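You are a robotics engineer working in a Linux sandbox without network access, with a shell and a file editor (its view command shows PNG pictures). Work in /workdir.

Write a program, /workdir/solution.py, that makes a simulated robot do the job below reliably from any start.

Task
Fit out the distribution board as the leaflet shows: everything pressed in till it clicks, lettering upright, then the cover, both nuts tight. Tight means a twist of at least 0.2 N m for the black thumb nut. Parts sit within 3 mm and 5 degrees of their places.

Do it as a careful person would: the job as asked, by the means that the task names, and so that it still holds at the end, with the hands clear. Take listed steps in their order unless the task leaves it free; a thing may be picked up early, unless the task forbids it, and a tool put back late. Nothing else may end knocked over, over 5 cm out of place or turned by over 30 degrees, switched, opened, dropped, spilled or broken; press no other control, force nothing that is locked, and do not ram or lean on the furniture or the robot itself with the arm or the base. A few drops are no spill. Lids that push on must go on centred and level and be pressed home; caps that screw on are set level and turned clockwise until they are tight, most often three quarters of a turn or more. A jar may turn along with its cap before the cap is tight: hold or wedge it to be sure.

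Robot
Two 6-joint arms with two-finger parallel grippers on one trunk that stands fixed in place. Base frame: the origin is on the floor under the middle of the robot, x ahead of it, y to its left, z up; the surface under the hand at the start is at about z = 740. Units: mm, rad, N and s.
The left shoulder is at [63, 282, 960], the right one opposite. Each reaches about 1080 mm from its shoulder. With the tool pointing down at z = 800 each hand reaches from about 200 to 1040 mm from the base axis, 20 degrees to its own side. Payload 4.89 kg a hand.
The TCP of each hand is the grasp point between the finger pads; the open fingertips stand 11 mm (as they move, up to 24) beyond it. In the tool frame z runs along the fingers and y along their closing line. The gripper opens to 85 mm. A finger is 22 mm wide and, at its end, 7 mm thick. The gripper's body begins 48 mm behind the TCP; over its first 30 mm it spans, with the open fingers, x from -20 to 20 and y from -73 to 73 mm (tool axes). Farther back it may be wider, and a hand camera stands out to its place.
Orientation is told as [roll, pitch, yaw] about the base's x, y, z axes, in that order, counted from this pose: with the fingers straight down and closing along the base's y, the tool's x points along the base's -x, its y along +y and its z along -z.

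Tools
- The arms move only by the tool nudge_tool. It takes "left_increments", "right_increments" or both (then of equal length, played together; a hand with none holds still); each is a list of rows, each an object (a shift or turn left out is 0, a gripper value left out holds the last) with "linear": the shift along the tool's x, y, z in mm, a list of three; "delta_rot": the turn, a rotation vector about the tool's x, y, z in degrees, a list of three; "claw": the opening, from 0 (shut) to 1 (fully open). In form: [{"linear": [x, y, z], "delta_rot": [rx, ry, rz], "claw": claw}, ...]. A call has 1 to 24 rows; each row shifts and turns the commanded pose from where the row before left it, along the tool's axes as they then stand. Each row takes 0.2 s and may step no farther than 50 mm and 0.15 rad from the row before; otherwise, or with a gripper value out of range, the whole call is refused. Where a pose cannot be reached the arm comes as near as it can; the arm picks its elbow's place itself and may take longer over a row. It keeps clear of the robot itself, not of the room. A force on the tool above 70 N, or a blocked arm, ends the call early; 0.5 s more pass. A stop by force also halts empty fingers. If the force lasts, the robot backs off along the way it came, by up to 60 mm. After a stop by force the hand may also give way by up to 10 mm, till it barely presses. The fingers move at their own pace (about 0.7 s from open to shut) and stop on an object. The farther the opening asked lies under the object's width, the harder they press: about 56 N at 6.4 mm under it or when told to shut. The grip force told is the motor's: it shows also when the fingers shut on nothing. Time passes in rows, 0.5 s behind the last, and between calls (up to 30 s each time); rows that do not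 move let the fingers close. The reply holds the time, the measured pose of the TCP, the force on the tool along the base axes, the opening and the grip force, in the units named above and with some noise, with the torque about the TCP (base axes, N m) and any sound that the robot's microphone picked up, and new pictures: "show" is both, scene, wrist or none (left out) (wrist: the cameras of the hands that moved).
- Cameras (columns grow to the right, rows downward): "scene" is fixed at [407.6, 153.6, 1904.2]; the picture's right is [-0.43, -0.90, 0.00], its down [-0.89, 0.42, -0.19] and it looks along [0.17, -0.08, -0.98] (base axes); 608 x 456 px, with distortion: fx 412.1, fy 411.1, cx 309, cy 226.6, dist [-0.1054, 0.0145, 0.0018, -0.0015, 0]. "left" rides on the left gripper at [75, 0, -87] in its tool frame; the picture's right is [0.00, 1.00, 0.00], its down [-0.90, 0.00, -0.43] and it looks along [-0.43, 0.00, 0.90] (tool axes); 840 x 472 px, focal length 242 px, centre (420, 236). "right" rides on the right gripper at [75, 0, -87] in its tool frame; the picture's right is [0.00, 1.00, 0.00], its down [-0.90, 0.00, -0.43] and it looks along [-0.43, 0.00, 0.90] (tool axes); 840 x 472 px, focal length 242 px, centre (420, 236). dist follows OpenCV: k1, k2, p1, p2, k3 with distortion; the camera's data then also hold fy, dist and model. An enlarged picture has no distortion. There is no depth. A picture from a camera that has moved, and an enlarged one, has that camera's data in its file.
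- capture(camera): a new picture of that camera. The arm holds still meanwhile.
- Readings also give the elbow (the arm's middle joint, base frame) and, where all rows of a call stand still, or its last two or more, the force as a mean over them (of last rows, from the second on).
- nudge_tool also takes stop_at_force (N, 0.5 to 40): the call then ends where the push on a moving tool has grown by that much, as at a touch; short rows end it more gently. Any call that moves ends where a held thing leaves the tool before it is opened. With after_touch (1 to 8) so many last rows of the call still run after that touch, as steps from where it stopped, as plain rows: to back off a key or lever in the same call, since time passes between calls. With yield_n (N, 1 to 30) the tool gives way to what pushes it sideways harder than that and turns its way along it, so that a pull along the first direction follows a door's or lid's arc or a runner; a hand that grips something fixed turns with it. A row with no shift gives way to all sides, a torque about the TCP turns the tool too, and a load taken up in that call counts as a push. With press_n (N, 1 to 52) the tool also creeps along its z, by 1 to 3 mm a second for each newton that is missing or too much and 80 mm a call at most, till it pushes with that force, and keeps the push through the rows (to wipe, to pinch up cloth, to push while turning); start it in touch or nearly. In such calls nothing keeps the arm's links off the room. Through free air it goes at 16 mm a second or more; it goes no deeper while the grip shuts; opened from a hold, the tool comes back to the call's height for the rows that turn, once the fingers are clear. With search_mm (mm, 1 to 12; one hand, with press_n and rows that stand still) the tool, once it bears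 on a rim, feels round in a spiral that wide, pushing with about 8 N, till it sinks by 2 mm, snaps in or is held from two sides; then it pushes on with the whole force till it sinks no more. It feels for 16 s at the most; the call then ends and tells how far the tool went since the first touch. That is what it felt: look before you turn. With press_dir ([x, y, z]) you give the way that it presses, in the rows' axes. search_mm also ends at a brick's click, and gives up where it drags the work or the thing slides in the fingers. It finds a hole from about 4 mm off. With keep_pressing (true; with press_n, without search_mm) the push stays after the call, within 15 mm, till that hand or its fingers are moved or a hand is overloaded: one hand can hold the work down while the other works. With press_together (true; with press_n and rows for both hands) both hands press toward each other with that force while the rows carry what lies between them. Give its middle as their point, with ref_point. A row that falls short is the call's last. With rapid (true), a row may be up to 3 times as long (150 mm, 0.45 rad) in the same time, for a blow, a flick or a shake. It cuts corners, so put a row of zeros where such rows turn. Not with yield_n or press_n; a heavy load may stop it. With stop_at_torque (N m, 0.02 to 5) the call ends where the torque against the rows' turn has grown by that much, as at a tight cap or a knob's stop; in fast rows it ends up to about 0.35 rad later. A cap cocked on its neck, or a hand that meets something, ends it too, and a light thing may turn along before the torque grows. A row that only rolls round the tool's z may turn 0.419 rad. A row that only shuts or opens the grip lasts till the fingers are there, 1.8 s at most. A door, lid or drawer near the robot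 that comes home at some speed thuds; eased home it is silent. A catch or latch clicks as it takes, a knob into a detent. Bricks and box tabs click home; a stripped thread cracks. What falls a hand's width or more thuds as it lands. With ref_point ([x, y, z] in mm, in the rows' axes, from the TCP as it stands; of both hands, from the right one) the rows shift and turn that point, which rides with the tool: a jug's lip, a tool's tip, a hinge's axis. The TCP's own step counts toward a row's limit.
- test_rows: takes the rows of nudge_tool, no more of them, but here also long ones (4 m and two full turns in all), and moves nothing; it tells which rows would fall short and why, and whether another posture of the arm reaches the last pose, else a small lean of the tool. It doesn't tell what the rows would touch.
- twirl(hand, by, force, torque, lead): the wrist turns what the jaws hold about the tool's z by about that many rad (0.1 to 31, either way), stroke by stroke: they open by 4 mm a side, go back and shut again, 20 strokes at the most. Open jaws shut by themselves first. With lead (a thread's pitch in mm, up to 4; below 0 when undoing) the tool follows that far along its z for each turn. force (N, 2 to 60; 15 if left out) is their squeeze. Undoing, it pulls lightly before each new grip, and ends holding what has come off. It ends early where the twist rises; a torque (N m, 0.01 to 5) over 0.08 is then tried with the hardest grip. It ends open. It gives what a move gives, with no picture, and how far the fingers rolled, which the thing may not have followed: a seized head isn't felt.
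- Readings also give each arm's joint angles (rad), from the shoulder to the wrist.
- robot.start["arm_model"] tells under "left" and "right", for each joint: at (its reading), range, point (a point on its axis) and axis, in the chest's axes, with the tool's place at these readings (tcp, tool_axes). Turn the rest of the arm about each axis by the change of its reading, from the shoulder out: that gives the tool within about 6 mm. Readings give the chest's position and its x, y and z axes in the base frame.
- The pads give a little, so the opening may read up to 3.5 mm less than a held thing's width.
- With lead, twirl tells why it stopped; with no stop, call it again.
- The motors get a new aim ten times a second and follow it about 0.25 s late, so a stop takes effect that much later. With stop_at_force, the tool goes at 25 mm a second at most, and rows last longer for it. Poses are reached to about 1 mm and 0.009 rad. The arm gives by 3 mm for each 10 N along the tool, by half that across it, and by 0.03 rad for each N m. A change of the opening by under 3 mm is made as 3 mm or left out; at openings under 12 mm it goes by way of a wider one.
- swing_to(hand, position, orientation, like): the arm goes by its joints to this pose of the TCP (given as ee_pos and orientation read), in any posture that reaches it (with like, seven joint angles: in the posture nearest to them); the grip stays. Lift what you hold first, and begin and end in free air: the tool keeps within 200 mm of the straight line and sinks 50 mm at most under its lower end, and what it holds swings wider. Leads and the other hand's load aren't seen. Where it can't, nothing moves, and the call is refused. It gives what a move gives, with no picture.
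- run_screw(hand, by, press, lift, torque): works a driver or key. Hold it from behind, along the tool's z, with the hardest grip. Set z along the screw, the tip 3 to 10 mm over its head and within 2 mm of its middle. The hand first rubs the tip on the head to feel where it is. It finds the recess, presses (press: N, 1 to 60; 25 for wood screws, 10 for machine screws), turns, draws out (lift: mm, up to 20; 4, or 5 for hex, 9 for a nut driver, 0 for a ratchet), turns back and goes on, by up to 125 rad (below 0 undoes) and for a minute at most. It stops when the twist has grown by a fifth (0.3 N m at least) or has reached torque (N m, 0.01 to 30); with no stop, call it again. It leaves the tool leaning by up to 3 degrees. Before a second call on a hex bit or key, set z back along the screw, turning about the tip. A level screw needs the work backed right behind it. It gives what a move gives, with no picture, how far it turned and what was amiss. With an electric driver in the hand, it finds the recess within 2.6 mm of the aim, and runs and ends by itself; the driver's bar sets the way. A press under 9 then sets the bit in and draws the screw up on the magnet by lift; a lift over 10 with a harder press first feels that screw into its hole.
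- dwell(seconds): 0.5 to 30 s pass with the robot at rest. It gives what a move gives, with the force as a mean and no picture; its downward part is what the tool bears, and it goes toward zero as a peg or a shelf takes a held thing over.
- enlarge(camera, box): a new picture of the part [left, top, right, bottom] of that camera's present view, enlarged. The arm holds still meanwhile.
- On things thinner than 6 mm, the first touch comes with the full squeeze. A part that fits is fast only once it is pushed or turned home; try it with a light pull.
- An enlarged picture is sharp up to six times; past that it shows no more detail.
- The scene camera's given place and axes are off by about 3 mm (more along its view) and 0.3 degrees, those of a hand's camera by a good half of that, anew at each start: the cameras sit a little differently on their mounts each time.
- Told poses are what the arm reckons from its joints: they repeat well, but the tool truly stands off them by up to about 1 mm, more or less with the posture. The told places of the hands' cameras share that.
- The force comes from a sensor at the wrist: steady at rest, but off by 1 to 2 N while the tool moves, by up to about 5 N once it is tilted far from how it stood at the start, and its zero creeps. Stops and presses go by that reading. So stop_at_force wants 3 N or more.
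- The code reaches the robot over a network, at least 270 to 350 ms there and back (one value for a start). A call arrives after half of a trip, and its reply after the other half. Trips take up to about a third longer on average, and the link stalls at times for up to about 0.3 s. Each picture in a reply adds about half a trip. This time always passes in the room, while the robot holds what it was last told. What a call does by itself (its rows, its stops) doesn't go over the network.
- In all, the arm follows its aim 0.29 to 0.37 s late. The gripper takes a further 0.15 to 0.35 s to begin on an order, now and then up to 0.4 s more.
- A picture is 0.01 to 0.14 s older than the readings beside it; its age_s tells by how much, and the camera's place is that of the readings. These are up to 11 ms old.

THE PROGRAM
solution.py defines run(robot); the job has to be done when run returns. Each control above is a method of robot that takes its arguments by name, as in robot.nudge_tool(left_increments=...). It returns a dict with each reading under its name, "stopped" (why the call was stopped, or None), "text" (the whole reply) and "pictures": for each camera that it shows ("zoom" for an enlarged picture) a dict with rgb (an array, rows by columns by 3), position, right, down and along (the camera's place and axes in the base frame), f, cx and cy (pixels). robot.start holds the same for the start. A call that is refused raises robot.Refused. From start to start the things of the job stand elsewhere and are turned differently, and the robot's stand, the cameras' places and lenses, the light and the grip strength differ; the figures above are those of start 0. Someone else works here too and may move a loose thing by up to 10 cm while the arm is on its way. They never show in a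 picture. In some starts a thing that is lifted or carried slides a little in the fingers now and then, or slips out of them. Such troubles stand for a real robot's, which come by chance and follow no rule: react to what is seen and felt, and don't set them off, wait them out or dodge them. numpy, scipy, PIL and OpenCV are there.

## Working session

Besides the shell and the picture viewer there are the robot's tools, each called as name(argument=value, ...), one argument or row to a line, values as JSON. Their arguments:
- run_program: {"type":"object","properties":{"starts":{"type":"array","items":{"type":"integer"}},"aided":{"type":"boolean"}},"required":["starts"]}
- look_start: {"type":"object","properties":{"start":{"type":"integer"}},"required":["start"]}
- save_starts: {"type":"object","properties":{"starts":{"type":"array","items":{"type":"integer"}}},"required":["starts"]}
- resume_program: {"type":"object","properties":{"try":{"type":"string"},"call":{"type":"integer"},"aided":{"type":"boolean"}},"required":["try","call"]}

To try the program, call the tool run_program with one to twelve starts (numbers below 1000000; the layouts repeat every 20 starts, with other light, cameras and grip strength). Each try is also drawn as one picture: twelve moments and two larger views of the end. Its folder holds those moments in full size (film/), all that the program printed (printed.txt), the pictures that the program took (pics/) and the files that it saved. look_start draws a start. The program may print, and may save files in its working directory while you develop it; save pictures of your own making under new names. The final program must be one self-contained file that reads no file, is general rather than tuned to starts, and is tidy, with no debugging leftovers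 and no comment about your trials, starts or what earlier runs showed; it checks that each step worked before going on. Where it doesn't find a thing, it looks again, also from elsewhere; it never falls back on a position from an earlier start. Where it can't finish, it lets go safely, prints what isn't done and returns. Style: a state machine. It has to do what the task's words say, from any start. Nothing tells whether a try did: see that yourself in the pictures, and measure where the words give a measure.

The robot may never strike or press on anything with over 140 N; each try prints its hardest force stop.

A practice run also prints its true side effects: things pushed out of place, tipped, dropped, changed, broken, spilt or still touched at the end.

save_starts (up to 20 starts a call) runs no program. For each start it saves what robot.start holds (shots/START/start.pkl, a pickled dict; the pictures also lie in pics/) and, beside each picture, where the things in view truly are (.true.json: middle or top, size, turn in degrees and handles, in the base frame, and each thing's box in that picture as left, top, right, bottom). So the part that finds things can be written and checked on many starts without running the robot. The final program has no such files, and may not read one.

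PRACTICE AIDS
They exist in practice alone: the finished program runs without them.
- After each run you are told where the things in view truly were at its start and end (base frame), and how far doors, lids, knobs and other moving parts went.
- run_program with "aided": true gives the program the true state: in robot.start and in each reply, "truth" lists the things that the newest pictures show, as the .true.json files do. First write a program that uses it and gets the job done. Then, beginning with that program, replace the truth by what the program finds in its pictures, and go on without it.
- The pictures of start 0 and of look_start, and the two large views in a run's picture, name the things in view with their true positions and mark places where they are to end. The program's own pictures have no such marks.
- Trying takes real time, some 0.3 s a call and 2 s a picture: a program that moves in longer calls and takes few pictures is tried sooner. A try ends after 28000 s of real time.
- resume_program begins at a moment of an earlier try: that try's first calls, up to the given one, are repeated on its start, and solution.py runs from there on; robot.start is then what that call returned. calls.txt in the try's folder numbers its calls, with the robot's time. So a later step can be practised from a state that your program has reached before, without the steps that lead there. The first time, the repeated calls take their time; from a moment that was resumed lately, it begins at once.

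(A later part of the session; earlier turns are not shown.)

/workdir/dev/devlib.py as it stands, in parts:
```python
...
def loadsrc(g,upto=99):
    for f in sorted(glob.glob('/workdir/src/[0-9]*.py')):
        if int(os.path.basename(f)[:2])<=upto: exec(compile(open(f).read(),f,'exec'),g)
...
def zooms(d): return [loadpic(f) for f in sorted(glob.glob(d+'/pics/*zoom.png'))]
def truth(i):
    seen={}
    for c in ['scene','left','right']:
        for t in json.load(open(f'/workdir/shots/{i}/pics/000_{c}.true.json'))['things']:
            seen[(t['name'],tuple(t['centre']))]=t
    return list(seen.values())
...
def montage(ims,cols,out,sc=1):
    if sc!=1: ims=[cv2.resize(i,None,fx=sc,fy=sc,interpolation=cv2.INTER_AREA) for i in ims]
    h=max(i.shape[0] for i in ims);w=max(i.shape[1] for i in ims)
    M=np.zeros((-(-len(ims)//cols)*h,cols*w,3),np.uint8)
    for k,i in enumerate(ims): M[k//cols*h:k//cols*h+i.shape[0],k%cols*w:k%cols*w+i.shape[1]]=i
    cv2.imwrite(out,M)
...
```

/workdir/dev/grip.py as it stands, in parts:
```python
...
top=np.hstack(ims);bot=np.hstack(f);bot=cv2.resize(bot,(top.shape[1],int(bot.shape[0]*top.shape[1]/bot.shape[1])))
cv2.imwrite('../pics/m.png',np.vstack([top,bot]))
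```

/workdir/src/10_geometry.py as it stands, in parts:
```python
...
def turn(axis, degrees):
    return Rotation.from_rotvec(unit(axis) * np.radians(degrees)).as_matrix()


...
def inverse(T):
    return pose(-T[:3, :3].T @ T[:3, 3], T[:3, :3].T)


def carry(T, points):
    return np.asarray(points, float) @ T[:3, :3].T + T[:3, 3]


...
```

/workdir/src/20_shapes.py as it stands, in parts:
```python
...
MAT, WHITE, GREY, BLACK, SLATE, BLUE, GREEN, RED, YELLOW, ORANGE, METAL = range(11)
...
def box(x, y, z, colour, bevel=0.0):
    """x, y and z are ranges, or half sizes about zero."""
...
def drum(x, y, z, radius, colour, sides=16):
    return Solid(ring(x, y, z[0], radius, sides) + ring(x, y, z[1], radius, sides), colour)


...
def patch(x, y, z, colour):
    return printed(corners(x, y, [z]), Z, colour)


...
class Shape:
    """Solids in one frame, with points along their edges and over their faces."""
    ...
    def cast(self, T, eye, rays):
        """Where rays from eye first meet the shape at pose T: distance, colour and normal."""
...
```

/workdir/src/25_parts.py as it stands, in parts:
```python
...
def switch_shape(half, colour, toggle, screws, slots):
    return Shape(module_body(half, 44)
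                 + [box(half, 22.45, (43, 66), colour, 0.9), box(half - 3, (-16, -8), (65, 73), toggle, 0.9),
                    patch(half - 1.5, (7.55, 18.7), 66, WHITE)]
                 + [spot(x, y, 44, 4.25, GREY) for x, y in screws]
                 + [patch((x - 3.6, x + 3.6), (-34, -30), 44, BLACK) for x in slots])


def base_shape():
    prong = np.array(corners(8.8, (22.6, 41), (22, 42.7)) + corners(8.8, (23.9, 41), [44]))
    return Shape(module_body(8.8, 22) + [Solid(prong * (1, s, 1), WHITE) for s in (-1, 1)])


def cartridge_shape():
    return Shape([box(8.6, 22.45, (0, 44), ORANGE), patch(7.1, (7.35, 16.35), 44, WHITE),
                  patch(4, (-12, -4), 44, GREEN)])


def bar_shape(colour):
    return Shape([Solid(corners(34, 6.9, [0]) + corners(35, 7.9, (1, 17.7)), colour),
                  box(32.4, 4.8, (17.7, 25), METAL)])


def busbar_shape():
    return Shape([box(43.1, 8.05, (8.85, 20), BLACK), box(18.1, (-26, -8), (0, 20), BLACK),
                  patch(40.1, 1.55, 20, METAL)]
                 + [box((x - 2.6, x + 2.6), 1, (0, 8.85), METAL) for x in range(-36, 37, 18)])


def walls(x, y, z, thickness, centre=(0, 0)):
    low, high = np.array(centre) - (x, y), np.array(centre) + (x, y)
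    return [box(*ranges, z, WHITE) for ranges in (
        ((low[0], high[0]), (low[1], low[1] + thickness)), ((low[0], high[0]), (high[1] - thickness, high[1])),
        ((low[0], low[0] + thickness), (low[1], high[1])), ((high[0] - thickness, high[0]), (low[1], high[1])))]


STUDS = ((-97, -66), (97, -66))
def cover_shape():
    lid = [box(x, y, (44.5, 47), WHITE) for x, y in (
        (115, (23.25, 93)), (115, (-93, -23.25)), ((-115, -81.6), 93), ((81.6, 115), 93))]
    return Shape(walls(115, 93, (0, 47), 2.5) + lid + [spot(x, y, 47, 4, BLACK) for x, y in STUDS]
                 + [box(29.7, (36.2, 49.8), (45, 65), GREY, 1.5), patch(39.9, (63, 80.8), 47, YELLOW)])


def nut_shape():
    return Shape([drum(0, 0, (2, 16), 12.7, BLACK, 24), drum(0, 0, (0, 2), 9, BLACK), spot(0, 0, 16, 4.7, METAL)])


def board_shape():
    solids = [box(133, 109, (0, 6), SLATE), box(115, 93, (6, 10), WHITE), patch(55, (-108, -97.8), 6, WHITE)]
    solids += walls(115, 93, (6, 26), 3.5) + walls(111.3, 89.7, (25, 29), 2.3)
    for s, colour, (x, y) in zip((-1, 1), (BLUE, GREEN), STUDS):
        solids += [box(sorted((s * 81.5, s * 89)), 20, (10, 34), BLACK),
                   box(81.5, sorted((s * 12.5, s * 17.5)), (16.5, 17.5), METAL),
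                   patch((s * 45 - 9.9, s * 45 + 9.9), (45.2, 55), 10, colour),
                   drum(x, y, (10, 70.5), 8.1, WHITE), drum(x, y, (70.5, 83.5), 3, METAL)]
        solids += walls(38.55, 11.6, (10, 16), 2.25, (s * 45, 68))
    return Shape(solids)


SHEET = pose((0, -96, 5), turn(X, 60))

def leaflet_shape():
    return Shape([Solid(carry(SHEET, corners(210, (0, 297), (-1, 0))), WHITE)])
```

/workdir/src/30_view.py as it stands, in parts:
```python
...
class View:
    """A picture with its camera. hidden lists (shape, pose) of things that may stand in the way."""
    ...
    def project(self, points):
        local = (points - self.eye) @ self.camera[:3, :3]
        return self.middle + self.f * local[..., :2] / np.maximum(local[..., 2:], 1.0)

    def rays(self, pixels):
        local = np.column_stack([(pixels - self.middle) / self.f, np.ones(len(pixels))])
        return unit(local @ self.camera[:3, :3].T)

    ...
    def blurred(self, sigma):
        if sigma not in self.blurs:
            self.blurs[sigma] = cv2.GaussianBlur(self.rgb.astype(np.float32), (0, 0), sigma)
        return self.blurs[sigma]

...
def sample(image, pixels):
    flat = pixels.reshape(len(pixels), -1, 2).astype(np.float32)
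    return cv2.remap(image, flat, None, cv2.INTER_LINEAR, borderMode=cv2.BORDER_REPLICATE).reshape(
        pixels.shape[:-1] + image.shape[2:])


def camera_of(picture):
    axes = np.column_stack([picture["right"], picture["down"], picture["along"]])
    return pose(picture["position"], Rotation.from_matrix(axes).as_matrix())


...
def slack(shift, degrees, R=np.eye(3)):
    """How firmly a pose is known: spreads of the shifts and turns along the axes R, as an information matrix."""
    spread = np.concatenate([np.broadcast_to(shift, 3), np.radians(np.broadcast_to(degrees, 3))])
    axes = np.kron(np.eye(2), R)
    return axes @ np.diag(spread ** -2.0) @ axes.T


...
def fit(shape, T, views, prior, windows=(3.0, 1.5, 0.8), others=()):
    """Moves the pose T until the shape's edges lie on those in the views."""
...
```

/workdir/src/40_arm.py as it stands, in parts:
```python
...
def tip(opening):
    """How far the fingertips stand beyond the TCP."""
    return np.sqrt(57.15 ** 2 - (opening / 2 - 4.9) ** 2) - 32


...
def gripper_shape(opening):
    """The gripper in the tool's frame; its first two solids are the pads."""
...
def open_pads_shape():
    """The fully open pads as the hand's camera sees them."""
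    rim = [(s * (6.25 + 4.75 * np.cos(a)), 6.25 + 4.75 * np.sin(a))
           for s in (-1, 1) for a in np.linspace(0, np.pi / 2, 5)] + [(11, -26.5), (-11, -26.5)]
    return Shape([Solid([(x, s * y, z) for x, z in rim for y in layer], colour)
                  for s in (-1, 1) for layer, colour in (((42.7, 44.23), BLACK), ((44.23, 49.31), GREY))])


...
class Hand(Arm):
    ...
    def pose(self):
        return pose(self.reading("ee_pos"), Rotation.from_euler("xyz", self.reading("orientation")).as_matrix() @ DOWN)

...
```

run_program(
  starts=[0],
  aided=true,
)

```text
start 0: the program ran to its end; ended at 136 s after 79 calls; force stops 0; side effects: none; picture: runs/008_start0/film.png
truly, at the start (base frame, mm): board cover middle [597.0, -326.0, 773.0], turned 31.0 degrees; neutral bar middle [871.0, 434.0, 748.0], turned 87.0 degrees; earth bar middle [832.0, 291.0, 748.0], turned 97.0 degrees; main switch middle [744.0, 237.0, 758.0], turned 101.0 degrees; surge base middle [689.0, 441.0, 749.0], turned -146.0 degrees; surge cartridge middle [439.0, 302.0, 749.0], turned 78.0 degrees; earth leakage trip middle [947.0, 352.0, 758.0], turned -63.0 degrees; green breaker middle [590.0, 315.0, 777.0], turned -77.0 degrees; red breaker middle [572.0, 186.0, 777.0], turned -85.0 degrees; blue breaker middle [500.0, 229.0, 777.0], turned -87.0 degrees; yellow breaker middle [612.0, 255.0, 777.0], turned -69.0 degrees; comb busbar middle [915.0, -333.0, 750.0], turned 46.0 degrees; black thumb nut middle [806.0, -369.0, 748.0], turned -50.0 degrees; black thumb nut middle [837.0, -305.0, 748.0], turned -104.0 degrees; board leaflet middle [950.0, -29.0, 873.0], turned -96.0 degrees
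truly, at the end (base frame, mm): board cover middle [597.0, -326.0, 773.0], turned 31.0 degrees; neutral bar middle [871.0, 434.0, 748.0], turned 87.0 degrees; earth bar middle [832.0, 291.0, 748.0], turned 97.0 degrees; main switch middle [744.0, 237.0, 758.0], turned 101.0 degrees; surge base middle [689.0, 441.0, 749.0], turned -146.0 degrees; surge cartridge middle [439.0, 302.0, 749.0], turned 78.0 degrees; earth leakage trip middle [947.0, 352.0, 758.0], turned -63.0 degrees; green breaker middle [590.0, 315.0, 777.0], turned -77.0 degrees; red breaker middle [705.0, 29.0, 791.0], turned -90.0 degrees; blue breaker middle [705.0, -44.0, 791.0], turned -90.0 degrees; yellow breaker middle [612.0, 255.0, 777.0], turned -69.0 degrees; comb busbar middle [915.0, -333.0, 750.0], turned 46.0 degrees; black thumb nut middle [806.0, -369.0, 748.0], turned -50.0 degrees; black thumb nut middle [837.0, -305.0, 748.0], turned -104.0 degrees; board leaflet middle [950.0, -29.0, 873.0], turned -96.0 degrees
-96.0, 'tilt': 0, 'foot_top_z': [740.0, 1005.0]}]}
up [704.9  26.5 879.8] [-0.4  0.7  0.1] [-0.1  -0.04  0.01] 56.0 0.1 | None | ["left joints allow a turn about the tool's z of: [4.887, -1.047]"] {"left joints allow a turn about the tool's z of": [4.887, -1.047], 'truth': [{'name': 'board cover', 'centre': [597.0, -326.0, 773.0], 'size': [230.0, 186.0, 65.0], 'yaw': 31.0, 'tilt': 0, 'foot_top_z': [740.0, 805.0]}, {'name': 'neutral bar', 'centre': [871.0, 434.0, 748.0], 'size': [70.0, 16.0, 26.0], 'yaw': 87.0, 'tilt': 90, 'foot_top_z': [740.0, 756.0]}, {'name': 'earth bar', 'centre': [832.0, 291.0, 748.0], 'size': [70.0, 16.0, 26.0], 'yaw': 97.0, 'tilt': 90, 'foot_top_z': [740.0, 756.0]}, {'name': 'main switch', 'centre': [744.0, 237.0, 758.0], 'size': [36.0, 82.0, 73.0],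 'yaw': 101.0, 'tilt': 90, 'foot_top_z': [740.0, 776.0]}, {'name': 'surge base', 'centre': [689.0, 441.0, 749.0], 'size': [18.0, 82.0, 44.0], 'yaw': -146.0, 'tilt': 90, 'foot_top_z': [740.0, 758.0]}, {'name': 'surge cartridge', 'centre': [439.0, 302.0, 749.0], 'size': [17.0, 45.0, 44.0], 'yaw': 78.0, 'tilt': 90, 'foot_top_z': [740.0, 757.0]}, {'name': 'earth leakage trip', 'centre': [947.0, 352.0, 758.0], 'size': [36.0, 82.0, 73.0], 'yaw': -63.0, 'tilt': 90, 'foot_top_z': [740.0, 776.0]}, {'name': 'green breaker', 'centre': [590.0, 315.0, 777.0], 'size': [18.0, 82.0, 73.0], 'yaw': -77.0, 'tilt': 0, 'foot_top_z': [740.0, 813.0]}, {'name': 'red breaker', 'centre': [705.0, 29.0, 791.0], 'size': [18.0, 82.0, 73.0], 'yaw': -90.0, 'tilt': 0, 'foot_top_z': [754.0, 827.0]}, {'name': 'blue breaker', 'centre': [705.0, -44.0, 791.0], 'size': [18.0, 82.0, 73.0], 'yaw': -90.0, 'tilt': 0, 'foot_top_z': [755.0, 828.0]}, {'name': 'yellow breaker', 'centre': [612.0, 255.0, 777.0], 'size': [18.0, 82.0, 73.0], 'yaw': -69.0, 'tilt': 0, 'foot_top_z': [740.0, 813.0]}, {'name': 'comb busbar', 'centre': [915.0, -333.0, 750.0], 'size': [86.0, 34.0, 20.0], 'yaw': 46.0, 'tilt': 0, 'foot_top_z': [740.0, 760.0]}, {'name': 'black thumb nut', 'centre': [806.0, -369.0, 748.0], 'size': [26.0, 26.0, 16.0], 'yaw': -50.0, 'tilt': 0, 'foot_top_z': [740.0, 756.0]}, {'name': 'black thumb nut', 'centre': [837.0, -305.0, 748.0], 'size': [26.0, 26.0, 16.0], 'yaw': -104.0, 'tilt': 0, 'foot_top_z': [740.0, 756.0]}, {'name': 'board leaflet', 'centre': [950.0, -29.0, 873.0], 'size': [420.0, 193.0, 265.0], 'yaw': -96.0, 'tilt': 0, 'foot_top_z': [740.0, 1005.0]}]}
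seated 0.8823045267489713 [-19.26   0.2   12.11] rot [-0.05 -0.01 -0.15]
```

```bash
cd /workdir; sed -E "s/\{\"left joints.*//; s/\{'truth.*//; s/\"left joints allow[^\"]*\"//" runs/008_start0/printed.txt | cut -c1-260
```

```text
cal 0.892857142857143 [-0.58 -0.37  0.08] rot [ 0.12 -0.08 -0.07]
touch 85 751.0 [400.4  60.  751.1] [-0.1 -0.3  1.4] [ 0.02 -0.02  0.02] 85.0 0.0 | stopped in row 19 (left hand): the force on the tool changed by as much as was asked; the commanded pose now lies on the row's line, as far along as the tool got | [, "stopped i
touch 45 762.4 [400.2  59.8 761.8] [0.2 0.4 0.6] [-0.01  0.03  0.01] 45.2 0.2 | stopped in row 18 (left hand): the force on the tool changed by as much as was asked; the commanded pose now lies on the row's line, as far along as the tool got | [, "stopped in r
touch 18 765.0 [400.   60.2 764.2] [-0.4 -0.3  0.3] [ 0.06 -0.06  0.02] 18.4 0.1 | stopped in row 17 (left hand): the force on the tool changed by as much as was asked; the commanded pose now lies on the row's line, as far along as the tool got | [, "stopped i
touch 0 764.9 [399.9  59.9 764. ] [ 0.  -0.1  0.1] [ 0.01 -0.02  0.02] 0.0 40.0 | stopped in row 19 (left hand): the force on the tool changed by as much as was asked; the commanded pose now lies on the row's line, as far along as the tool got | [, "stopped in
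board 0.8076667993102533 [706.03  10.3  742.91] rot [  0.19  -0.13 -89.95]
part 0.9707112970711297 [500.86 229.28 740.39] rot [  0.1    0.01 -87.  ]
down [501.2 225.8 809. ] [-0.8 -0.4  0.8] [ 0.04 -0.09  0.02] 56.4 0.1 | None | [] 
grip [501.  225.8 809.1] [-0.4 -0.3  0.2] [ 0.03 -0.12  0.01] 44.8 54.9 | None | [] 
lift [500.9 226.7 898.8] [-0.6 -0.1 -0.8] [ 0.02 -0.07 -0.01] 44.8 55.4 | None | [] 
held 0.8981779206859593 [-3.45 -0.89 69.26] rot [-179.9     0.04    0.16] [0.07 0.15 0.23 0.   0.   0.  ]
board 0.8120068610634648 [705.94  10.49 742.68] rot [  0.17   0.05 -89.95] [0.06 0.07 0.12 0.   0.   0.  ]
err [-0.47 -0.19  0.1 ] rot [-0.26  0.12 -0.16]
held 0.876654314452091 [-3.27 -0.8  69.6 ] rot [-179.85   -0.02    0.28] [0.08 0.16 0.24 0.   0.   0.  ]
board 0.8348688873139617 [705.65  10.39 742.77] rot [  0.17   0.1  -89.95] [0.06 0.07 0.13 0.   0.   0.  ]
err [ 0.16 -0.18 -0.02] rot [-0.01 -0.22 -0.12]
seat tcp [705.02 -47.34 824.68]
step0 [704.9 -47.5 835. ] [-0.3  0.3 -1. ] [-0.04 -0.05  0.  ] 44.8 55.5 | None | [] 
step1 [704.9 -47.5 834.6] [-0.3  0.4 -1. ] [-0.05 -0.05  0.01] 44.8 55.7 | None | [] 
step2 [705.2 -47.5 832.9] [-0.3  0.1 -1. ] [ 0.   -0.05  0.01] 44.8 55.1 | None | [] 
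step3 [705.2 -47.5 832.5] [-0.4  0.2 -0.5] [ 0.01 -0.07 -0.01] 44.8 55.5 | None | [] 
step4 [705.2 -47.5 831.2] [-0.8  0.3 -1.1] [-0.05 -0.12  0.01] 44.8 55.3 | None | [] 
step5 [705.2 -47.5 830.7] [-0.4  0.1 -0.9] [-0.01 -0.05  0.01] 44.8 55.2 | None | [] 
step6 [705.2 -47.4 829.1] [ 0.6  0.4 -0.6] [-0.06  0.08  0.01] 44.8 55.2 | None | [] 
step7 [705.3 -47.4 828.7] [ 0.4  0.6 -0.9] [-0.08  0.05  0.01] 44.8 55.1 | None | [] 
step8 [705.4 -47.5 827. ] [ 0.5  0.6 -0.6] [-0.09  0.07  0.01] 44.8 55.1 | None | [] 
step9 [705.4 -47.5 826.6] [ 0.4  0.4 -0.7] [-0.07  0.05  0.01] 44.8 54.9 | None | [] 
step10 [705.4 -47.3 825.4] [ 0.4  0.1 -0.4] [-0.03  0.04  0.02] 44.8 55.1 | None | [] 
step11 [705.5 -47.3 825.1] [0.3 0.3 0.1] [-0.04  0.04  0.02] 44.8 54.7 | None | [] 
step12 [705.5 -47.3 825.1] [0.3 0.6 3. ] [-0.08  0.07  0.02] 44.8 54.9 | None | [] 
step13 [705.5 -47.3 825. ] [-0.1  0.3  5.1] [0.   0.07 0.01] 44.8 55.6 | None | [] 
step14 [705.5 -47.4 825. ] [-0.5  0.7  7. ] [-0.02  0.1   0.  ] 44.8 55.7 | None | [] 
step15 [705.6 -47.4 825. ] [-0.9  1.1  9. ] [-0.02  0.12  0.  ] 44.8 55.1 | None | [] 
step16 [705.6 -47.5 825. ] [-1.4  1.2 10.6] [-0.01  0.12  0.  ] 44.8 55.4 | None | [] 
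step17 [705.6 -47.6 824.9] [-1.8  1.1 12.4] [ 0.07  0.15 -0.01] 44.8 54.8 | None | [] 
step18 [705.6 -47.7 824.9] [-2.   1.4 14.5] [ 0.05  0.18 -0.01] 44.8 55.6 | None | [] 
step19 [705.6 -47.8 824.9] [-2.   1.5 16.4] [0.1  0.27 0.  ] 44.8 54.6 | None | [] 
step20 [705.4 -47.7 824.9] [-1.3  1.4 17.9] [0.03 0.18 0.01] 44.8 55.3 | None | [] 
step21 [705.3 -48.  824.7] [-3.5  0.5 20.1] [0.06 0.29 0.02] 44.8 55.2 | None | [] 
step22 [705.1 -48.  824.7] [-2.2  1.3 21.2] [0.1  0.21 0.  ] 44.8 55.2 | None | [] 
step23 [705.4 -48.  824.6] [-4.1  0.5 23.1] [0.11 0.34 0.02] 44.8 55.3 | None | [] 
step24 [705.4 -47.3 823.7] [-6.3  4.5 23.8] [-0.02  0.13  0.02] 44.8 55.3 | None | [, 'heard: snap'] 
step25 [705.4 -47.3 823.7] [-6.4  4.3 25.1] [0.   0.2  0.03] 44.8 55.9 | None | [] 
open [705.3 -47.2 823.7] [-0.2 -0.1 -0.3] [ 0.   -0.03  0.04] 56.0 0.0 | None | [] 
up [705.  -47.  891.2] [0.2 0.2 0.1] [-0.02  0.02 -0.01] 56.0 0.0 | None | [] 
seated 0.9102617366015787 [53.99  0.08 12.31] rot [ 0.1  -0.33  0.08]
part 0.9874476987447699 [573.07 186.57 740.55] rot [  0.11  -0.04 -85.3 ]
down [573.4 183.4 807.6] [0.5 0.3 1. ] [-0.04  0.08  0.02] 56.0 0.1 | None | [] 
grip [573.5 183.4 807.6] [0.5 0.2 0.5] [-0.02  0.07  0.02] 44.8 54.5 | None | [] 
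lift [573.1 183.7 897.9] [-0.2 -0.2 -1.5] [ 0.01 -0.01 -0.02] 44.8 54.9 | None | [] 
held 0.9172525689561927 [-3.43 -0.32 68.49] rot [179.85   0.08  -0.16] [0.09 0.19 0.29 0.   0.   0.  ]
board 0.7470395565633662 [705.81  10.43 742.52] rot [  0.21   0.09 -89.95] [0.08 0.1  0.1  0.   0.   0.  ]
err [-0.8  -0.2  -0.14] rot [0.29 0.01 0.26]
held 0.9144773616545555 [-3.01 -0.06 68.11] rot [179.86   0.01  -0.01] [0.08 0.18 0.27 0.   0.   0.  ]
board 0.7439056356487548 [705.47  10.38 742.37] rot [  0.2    0.03 -89.96] [0.08 0.1  0.09 0.   0.   0.  ]
err [0.66 0.09 0.32] rot [-0.13 -0.36 -0.25]
seat tcp [705.09  27.16 823.02]
touch [705.1  26.4 822.2] [-0.6  0.1  0.8] [-0.03 -0.07  0.01] 44.8 54.7 | stopped in row 21 (left hand): the force on the tool changed by as much as was asked; the commanded pose now lies on the row's line, as far along as the tool got | [, "stopped in row 21
press [705.2  26.3 822.1] [-11.    5.4  44.5] [0.13 0.61 0.05] 44.8 54.3 | None | [] 
still [705.2  26.2 822. ] [-11.    5.8  43.4] [0.04 0.28 0.1 ] 44.8 55.1 | None | [] 
open [705.3  26.1 822.1] [-0.5 -0.1  0.7] [ 0.03 -0.07  0.  ] 56.0 0.0 | None | [] 
up [704.9  26.5 879.8] [-0.4  0.7  0.1] [-0.1  -0.04  0.01] 56.0 0.1 | None | [] 
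seated 0.8823045267489713 [-19.26   0.2   12.11] rot [-0.05 -0.01 -0.15]
```

```bash
cd /workdir; grep -E "^touch 85|^press|^touch \[" runs/008_start0/printed.txt | sed -E "s/\{\"left joints.*//" | cut -c100-700 | head -3
python3 - <<'E'
s=open('src/25_parts.py').read()
a=s.index('def board_shape'); b=s.index('SHEET =')
s=s[:a]+'''def board_shape():
    solids = [box(133, 109, (0, 8), SLATE), box(115, 93, (8, 12), WHITE), patch(55, (-108, -97.8), 8, WHITE)]
    solids += walls(115, 93, (8, 28), 3.5) + walls(111.3, 89.7, (27, 31), 2.3)
    for s, colour, (x, y) in zip((-1, 1), (BLUE, GREEN), STUDS):
        solids += [box(sorted((s * 81.5, s * 89)), 20, (12, 36), BLACK),
                   box(81.5, sorted((s * 12.5, s * 17.5)), (18.5, 19.5), METAL),
                   patch((s * 45 - 9.9, s * 45 + 9.9), (45.2, 55), 12, colour),
                   drum(x, y, (12, 72.5), 8.1, WHITE), drum(x, y, (72.5, 85.5), 3, METAL)]
        solids += walls(38.55, 11.6, (12, 18), 2.25, (s * 45, 68))
    return Shape(solids)


'''+s[b:]
open('src/25_parts.py','w').write(s)
s=open('src/40_arm.py').read()
s=s.replace("return np.sqrt(57.15 ** 2 - (opening / 2 - 4.9) ** 2) - 32","return 0.96 * np.sqrt(57.15 ** 2 - (opening / 2 - 4.9) ** 2) - 30.3")
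open('src/40_arm.py','w').write(s)
E
cd dev; cat > label.py <<'E'
from devlib import *; loadsrc(globals(),40)
two=[(x,y) for x in(-9,9) for y in(-32,32)]
SH={'board cover':cover_shape(),'neutral bar':bar_shape(BLUE),'earth bar':bar_shape(GREEN),'main switch':switch_shape(17.8,BLACK,RED,two,[]),
'surge base':base_shape(),'surge cartridge':cartridge_shape(),'earth leakage trip':switch_shape(17.8,GREY,BLACK,two[:2]+two[3:],[9]),'comb busbar':busbar_shape(),'black thumb nut':nut_shape(),'board leaflet':leaflet_shape(),'board':board_shape()}
for n,c in(('green',GREEN),('red',RED),('blue',BLUE),('yellow',YELLOW)): SH[n+' breaker']=switch_shape(8.8,c,BLACK,[(0,32)],[0])
def survey(i,ks=range(8)):
    Zs=zooms(f'../data/s{i}');log=pickle.load(open(f'../data/s{i}/log.pkl','rb'));fix={}
    for k,h in((11,'left'),(12,'right')):
        T=pose(*log[k][2]);v=View(Zs[k],camera_of(Zs[k]));f=fit(open_pads_shape(),T,[v],slack(1.2,0.15),(4,2.5,1.5,0.8,0.5))
        fix[h]=inverse(v.camera)@T@inverse(f.T)@v.camera
    return [View(Zs[k],camera_of(Zs[k])@fix[log[k][1]],[(gripper_shape(85),pose(*log[k][2]))]) for k in ks]
if __name__=='__main__':
    out={}
    for i in range(20):
        V=survey(i);res=[]
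        for t in truth(i):
            if t['name'] not in SH or 'leaflet' in t['name']: continue
            sh=SH[t['name']]
            Rs=[np.eye(3)] if t['tilt']<5 else [turn(X if 'bar' in t['name'] else Y,s) for s in(90,-90)]
            best=None
            for R in Rs:
                for k in ((0,) if t['tilt']<5 else (0,90,180,270)):
                    Rr=turn(Z,t['yaw']+k)@R;T=pose(np.array(t['centre'])-Rr@sh.centre,Rr)
                    f=fit(sh,T,V,slack(1,0.5),(2,))
                    if best is None or f.quality>best.quality: best=f
            res.append((t['name'],best.T,best.quality))
        out[i]=res;print(i,len(res),np.array([r[2] for r in res]),flush=True)
    pickle.dump(out,open('../data/labels.pkl','wb'))
E
time python3 label.py
```

```text
9 (left hand): the force on the tool changed by as much as was asked; the commanded pose now lies on the row's line, as far along as the tool got | ["left joints allow a turn about the tool's z of: [3.491, -2.443]", "stopped in row 19 (left hand): the force on the tool changed by as much as was asked; the commanded pose now lies on the row's line, as far along as the tool got"] 
hand): the force on the tool changed by as much as was asked; the commanded pose now lies on the row's line, as far along as the tool got | ["left joints allow a turn about the tool's z of: [4.887, -1.047]", "stopped in row 21 (left hand): the force on the tool changed by as much as was asked; the commanded pose now lies on the row's line, as far along as the tool got"] 
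ow a turn about the tool's z of: [4.887, -1.047]"] 
0 14 [0.91 0.83 0.83 0.89 0.87 0.88 0.24 0.82 0.86 0.84 0.82 0.76 0.76 0.72]
1 14 [0.85 0.78 0.86 0.71 0.84 0.92 0.22 0.94 0.9  0.82 0.89 0.89 0.61 0.63]
2 14 [0.99 0.78 0.91 0.92 0.88 0.65 0.27 0.81 0.82 0.8  0.82 0.89 0.69 0.69]
3 14 [0.94 0.88 0.61 0.68 0.78 0.84 0.26 0.85 0.78 0.82 0.81 0.76 0.61 0.71]
4 14 [0.86 0.8  0.82 0.9  0.89 0.95 0.27 0.79 0.77 0.86 0.8  0.94 0.73 0.52]
5 14 [0.91 0.76 0.81 0.83 0.79 0.88 0.3  0.77 0.77 0.82 0.77 0.86 0.59 0.6 ]
6 14 [0.96 0.64 0.82 0.77 0.8  0.79 0.79 0.78 0.77 0.79 0.76 0.92 0.65 0.68]
7 14 [0.84 0.76 0.7  0.68 0.93 0.75 0.69 0.79 0.68 0.79 0.71 0.89 0.62 0.67]
8 14 [0.93 0.68 0.79 0.74 0.78 0.73 0.23 0.69 0.73 0.79 0.68 0.85 0.65 0.6 ]
9 14 [0.86 0.9  0.77 0.94 0.83 0.84 0.21 0.81 0.81 0.79 0.81 0.9  0.66 0.63]
10 14 [0.9  0.78 0.82 0.86 0.95 0.81 0.26 0.88 0.88 0.85 0.84 0.89 0.71 0.74]
11 14 [0.91 0.96 0.74 0.68 0.7  0.87 0.27 0.56 0.75 0.73 0.65 0.88 0.64 0.65]
12 14 [0.93 0.92 0.92 0.83 0.86 0.86 0.29 0.93 0.89 0.82 0.86 0.77 0.62 0.59]
13 14 [0.9  0.76 0.83 0.91 0.94 0.87 0.21 0.9  0.91 0.9  0.9  0.92 0.75 0.7 ]
14 14 [0.85 0.86 0.62 0.73 0.78 0.94 0.22 0.67 0.64 0.75 0.64 0.88 0.63 0.71]
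15 14 [0.93 0.74 0.67 0.66 0.9  0.69 0.26 0.87 0.8  0.78 0.8  0.84 0.69 0.53]
16 14 [0.98 0.89 0.63 0.92 0.88 0.96 0.88 0.88 0.89 0.92 0.86 0.92 0.7  0.75]
17 14 [0.83 0.66 0.93 0.81 0.74 0.99 0.29 0.9  0.66 0.74 0.71 0.95 0.56 0.57]
18 14 [0.94 0.65 0.69 0.82 0.82 0.76 0.19 0.78 0.71 0.74 0.77 0.8  0.69 0.71]
19 14 [0.97 0.79 0.72 0.88 0.97 0.89 0.22 0.92 0.85 0.87 0.83 0.76 0.59 0.63]
real	0m23.205s
user	0m22.979s
sys	0m0.399s
```

```bash
cd /workdir/dev; cat > stats.py <<'E'
from label import *
import matplotlib
E
python3 -c "import matplotlib" ; cat > stats.py <<'E'
from label import *
lab=pickle.load(open('../data/labels.pkl','rb'))
rows=[];mats=[]
rng=np.random.default_rng(0)
for i in range(20):
    things=[(SH[n],T) for n,T,q in lab[i] if q>0.45]
    for v in survey(i):
        px=rng.uniform((2,2),(838,470),(60000,2));rays=v.rays(px);P=v.eye+rays*((740-v.eye[2])/rays[:,2:])
        r,c,n=v.cast(things,px);ok=np.isinf(v.cast(v.hidden,px+(0,8))[0])
        for d in((2,0),(-2,0),(0,2),(0,-2)):
            s=np.nonzero(ok&(c>=0))[0];r2,c2,n2=v.cast(things,px[s]+d);ok[s]=(c2==c[s])&((n2*n[s]).sum(1)>0.9)
        rgb=sample(v.blurred(0.8),px[None])[0]+4
        on=(P[:,0]>300)&(P[:,0]<1050)&(abs(P[:,1])<500)
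        g=on&(rgb[:,1]>1.1*rgb[:,0])&(rgb[:,1]>1.0*rgb[:,2])
        m=np.median(np.log(rgb[g]),0);mats.append(np.exp(m))
        L=np.log(rgb)-m
        matok=ok&(c<0)&(P[:,0]>300)&(P[:,0]<1000)&(abs(P[:,1])<500)&((abs(P[:,1])>330)&(P[:,0]<850)|(P[:,0]<440))
        matok&=(rng.random(len(px))<0.1)
        c=np.where(matok,0,c);keep=ok&(c>=0)&((abs(P[:,1])>300)|(P[:,0]<750))
        rows.append(np.column_stack([c,L,n[:,2],np.full(len(c),i)])[keep])
rows=np.vstack(rows);np.save('../data/cols.npy',rows);mats=np.array(mats);print(mats.min(0),mats.max(0),np.median(mats,0),np.percentile(np.log(mats[:,[0,2]]/mats[:,1:2]),[0,50,100],axis=0))
E
time python3 stats.py; cat > t.py <<'E'
from devlib import *
rows=np.load('../data/cols.npy');names='MAT WHITE GREY BLACK SLATE BLUE GREEN RED YELLOW ORANGE METAL'.split()
ims=[]
for c,n in enumerate(names):
    r=rows[rows[:,0]==c]
    if not len(r): continue
    L=r[:,1:4];a=L[:,0]-L[:,1];b=L[:,2]-L[:,1];l=L.max(1)*0+L.mean(1)
    for nm,s in(('top',r[:,4]>0.7),('side',r[:,4]<=0.7)):
        if s.sum()>10: print(n,nm,s.sum(),'a',np.percentile(a[s],[3,50,97]),'b',np.percentile(b[s],[3,50,97]),'l',np.percentile(l[s],[3,50,97]))
    im=np.zeros((300,600),np.float32)
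    np.add.at(im,(np.clip(150-b*70,0,299).astype(int),np.clip(100+a*70,0,299).astype(int)),1)
    np.add.at(im,(np.clip(120-l*70,0,299).astype(int),np.clip(400+a*70,300,599).astype(int)),1)
    im=(np.log1p(im)/np.log1p(im.max())*255).astype(np.uint8);im=cv2.applyColorMap(im,cv2.COLORMAP_JET)
    for x in(100,400): cv2.line(im,(x,0),(x,299),(255,255,255))
    cv2.line(im,(0,150),(299,150),(255,255,255));cv2.line(im,(300,120),(599,120),(255,255,255));cv2.putText(im,n,(3,14),0,.6,(255,255,255),2);ims.append(im)
montage(ims,3,'../pics/m.png',0.8)
E
python3 t.py
```

```text
Traceback (most recent call last):
  File "<string>", line 1, in <module>
    import matplotlib
ModuleNotFoundError: No module named 'matplotlib'
Traceback (most recent call last):
  File "/workdir/dev/stats.py", line 12, in <module>
    rgb=sample(v.blurred(0.8),px[None])[0]+4
        ~~~~~~^^^^^^^^^^^^^^^^^^^^^^^^^
  File "/workdir/src/30_view.py", line 50, in sample
    return cv2.remap(image, flat, None, cv2.INTER_LINEAR, borderMode=cv2.BORDER_REPLICATE).reshape(
           ~~~~~~~~~^^^^^^^^^^^^^^^^^^^^^^^^^^^^^^^^^^^^^^^^^^^^^^^^^^^^^^^^^^^^^^^^^^^^^^
cv2.error: OpenCV(4.12.0) /io/opencv/modules/imgproc/src/imgwarp.cpp:1713: error: (-215:Assertion failed) dst.cols < SHRT_MAX && dst.rows < SHRT_MAX && src.cols < SHRT_MAX && src.rows < SHRT_MAX in function 'remap'


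real	0m0.829s
user	0m1.136s
sys	0m0.102s
Traceback (most recent call last):
  File "/workdir/dev/t.py", line 2, in <module>
    rows=np.load('../data/cols.npy');names='MAT WHITE GREY BLACK SLATE BLUE GREEN RED YELLOW ORANGE METAL'.split()
FileNotFoundError: [Errno 2] No such file or directory: '../data/cols.npy'
```

```bash
cd /workdir/dev; sed -i 's/sample(v.blurred(0.8),px\[None\])\[0\]+4/sample(v.blurred(0.8),px.reshape(100,-1,2)).reshape(-1,3)+4/' stats.py; time python3 stats.py && python3 t.py
```

```text
[ 76.51 103.84  85.85] [148.22 193.14 167.17] [101.97 133.81 111.03] [[-0.39 -0.24]
 [-0.28 -0.18]
 [-0.16 -0.08]]
MAT side 223159 a [-0.04 -0.    0.23] b [-0.02 -0.    0.03] l [-0.47 -0.    0.14]
WHITE top 351401 a [0.2  0.28 0.32] b [0.1  0.14 0.23] l [0.46 0.75 0.86]
WHITE side 105783 a [0.22 0.26 0.29] b [0.06 0.08 0.11] l [-0.23  0.26  0.5 ]
GREY top 5458 a [0.24 0.28 0.33] b [0.1  0.16 0.2 ] l [-0.1   0.11  0.48]
GREY side 2554 a [0.24 0.28 0.31] b [0.05 0.12 0.16] l [-0.6  -0.33 -0.02]
BLACK top 12328 a [0.24 0.29 0.34] b [0.04 0.15 0.18] l [-0.83 -0.13  0.53]
BLACK side 2948 a [-0.01  0.17  0.39] b [-0.08  0.07  0.17] l [-1.68 -1.11 -0.42]
BLUE top 7771 a [-0.33 -0.21  0.09] b [0.54 0.76 0.82] l [-0.25  0.01  0.32]
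BLUE side 3785 a [-0.55 -0.38  0.02] b [0.6  0.78 0.84] l [-0.97 -0.48 -0.05]
GREEN top 7265 a [-0.82 -0.59 -0.17] b [-0.58 -0.47 -0.23] l [-0.46 -0.12  0.25]
GREEN side 3783 a [-1.1  -0.89 -0.27] b [-0.67 -0.6  -0.32] l [-1.27 -0.71 -0.32]
RED top 2432 a [0.84 1.43 1.62] b [0.01 0.07 0.13] l [-0.62 -0.24  0.21]
RED side 5194 a [1.07 1.59 1.74] b [-0.11 -0.03  0.06] l [-0.89 -0.66 -0.21]
YELLOW top 14066 a [0.26 0.4  0.49] b [-1.73 -0.86 -0.44] l [-0.28  0.24  0.48]
YELLOW side 4475 a [0.43 0.48 0.55] b [-3.18 -1.94 -0.8 ] l [-0.78 -0.46 -0.02]
ORANGE top 12661 a [0.53 0.79 0.97] b [-0.83 -0.5  -0.17] l [-0.03  0.17  0.4 ]
ORANGE side 1825 a [0.35 0.98 1.04] b [-1.2  -0.94  0.03] l [-1.07 -0.65 -0.25]
METAL top 2659 a [0.25 0.46 0.54] b [-0.68 -0.45  0.11] l [-1.11 -0.17  0.57]
METAL side 293 a [0.11 0.3  0.42] b [-0.96 -0.26  0.09] l [-1.17 -0.53  0.12]
real	0m30.121s
user	0m54.457s
sys	0m1.843s
```

View /workdir/pics/m.png

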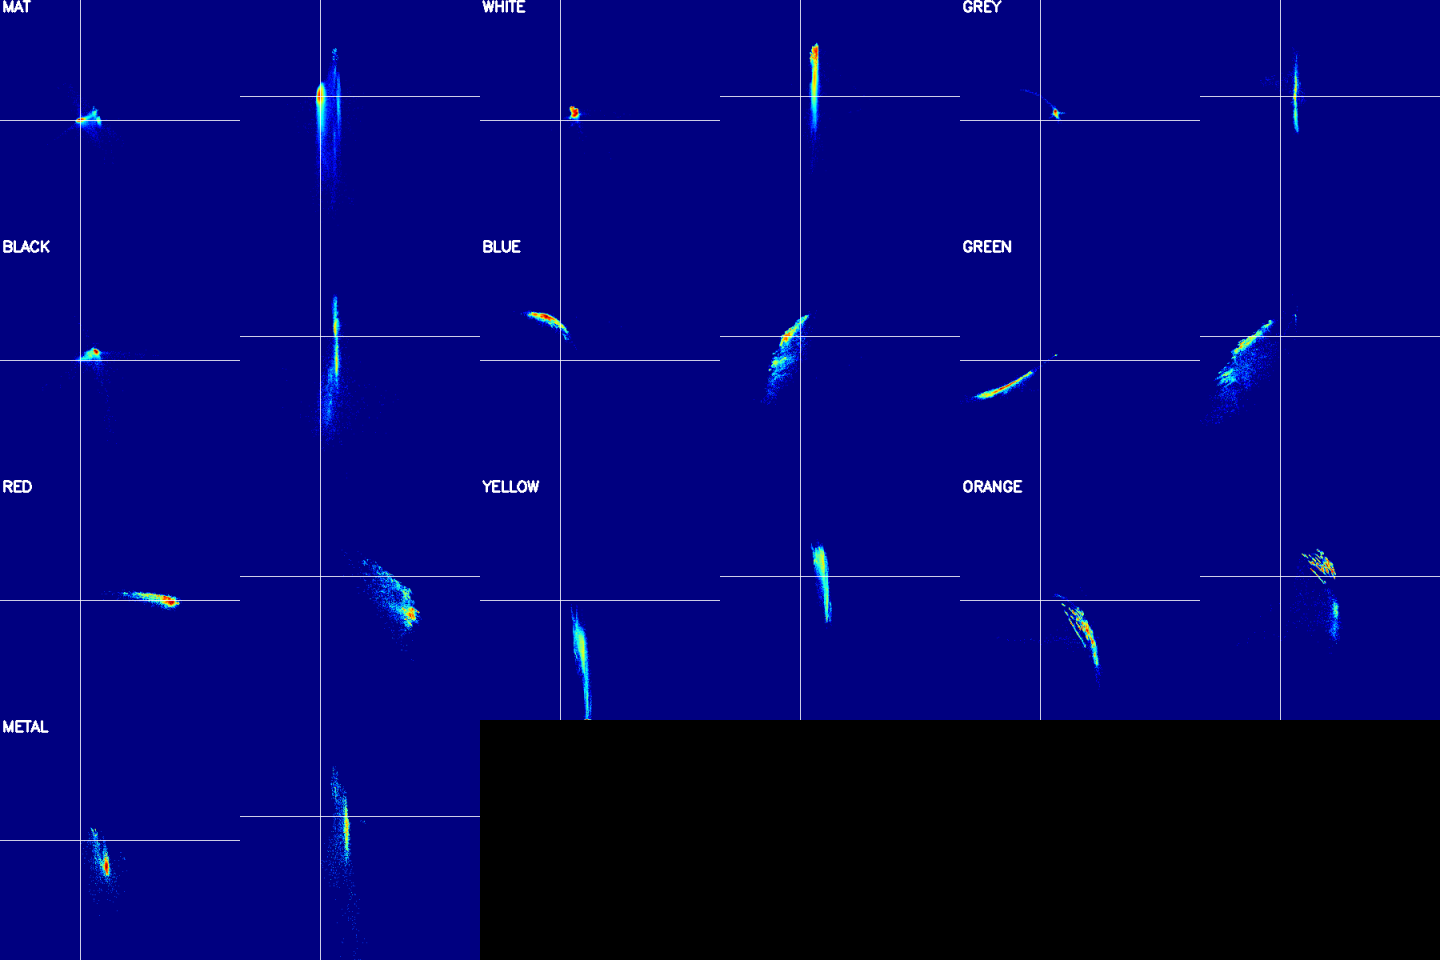

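```bash
cd /workdir/dev; cat > t.py <<'E'
from label import *
# carton views + slate colour
ims=[]
for i in (0,2,4,5,9,12,14,17):
    V=survey(i); v=V[6]
    ims.append(v.rgb[150:,:,::-1][:, 200:760].copy())
montage(ims,3,'../pics/m.png',1)
v=survey(0)[2];B=pose((705.6,10.4,740),turn(Z,-90))
px=v.project(carry(B,[(124,0,8),(-124,0,8),(80,-101,8),(0,-130,0),(0,0,13),(0,15,19.5)]));c=sample(v.blurred(0.8),px[None])[0]+4
L=np.log(c/c[3]);print(np.column_stack([L[:,0]-L[:,1],L[:,2]-L[:,1],L.mean(1)]))
E
python3 t.py
```

```text
[[ 0.24  0.1  -0.08]
 [ 0.21  0.16 -0.01]
 [ 0.18  0.18 -0.35]
 [ 0.    0.    0.  ]
 [ 0.18  0.21  0.61]
 [ 0.19  0.19  0.54]]
```

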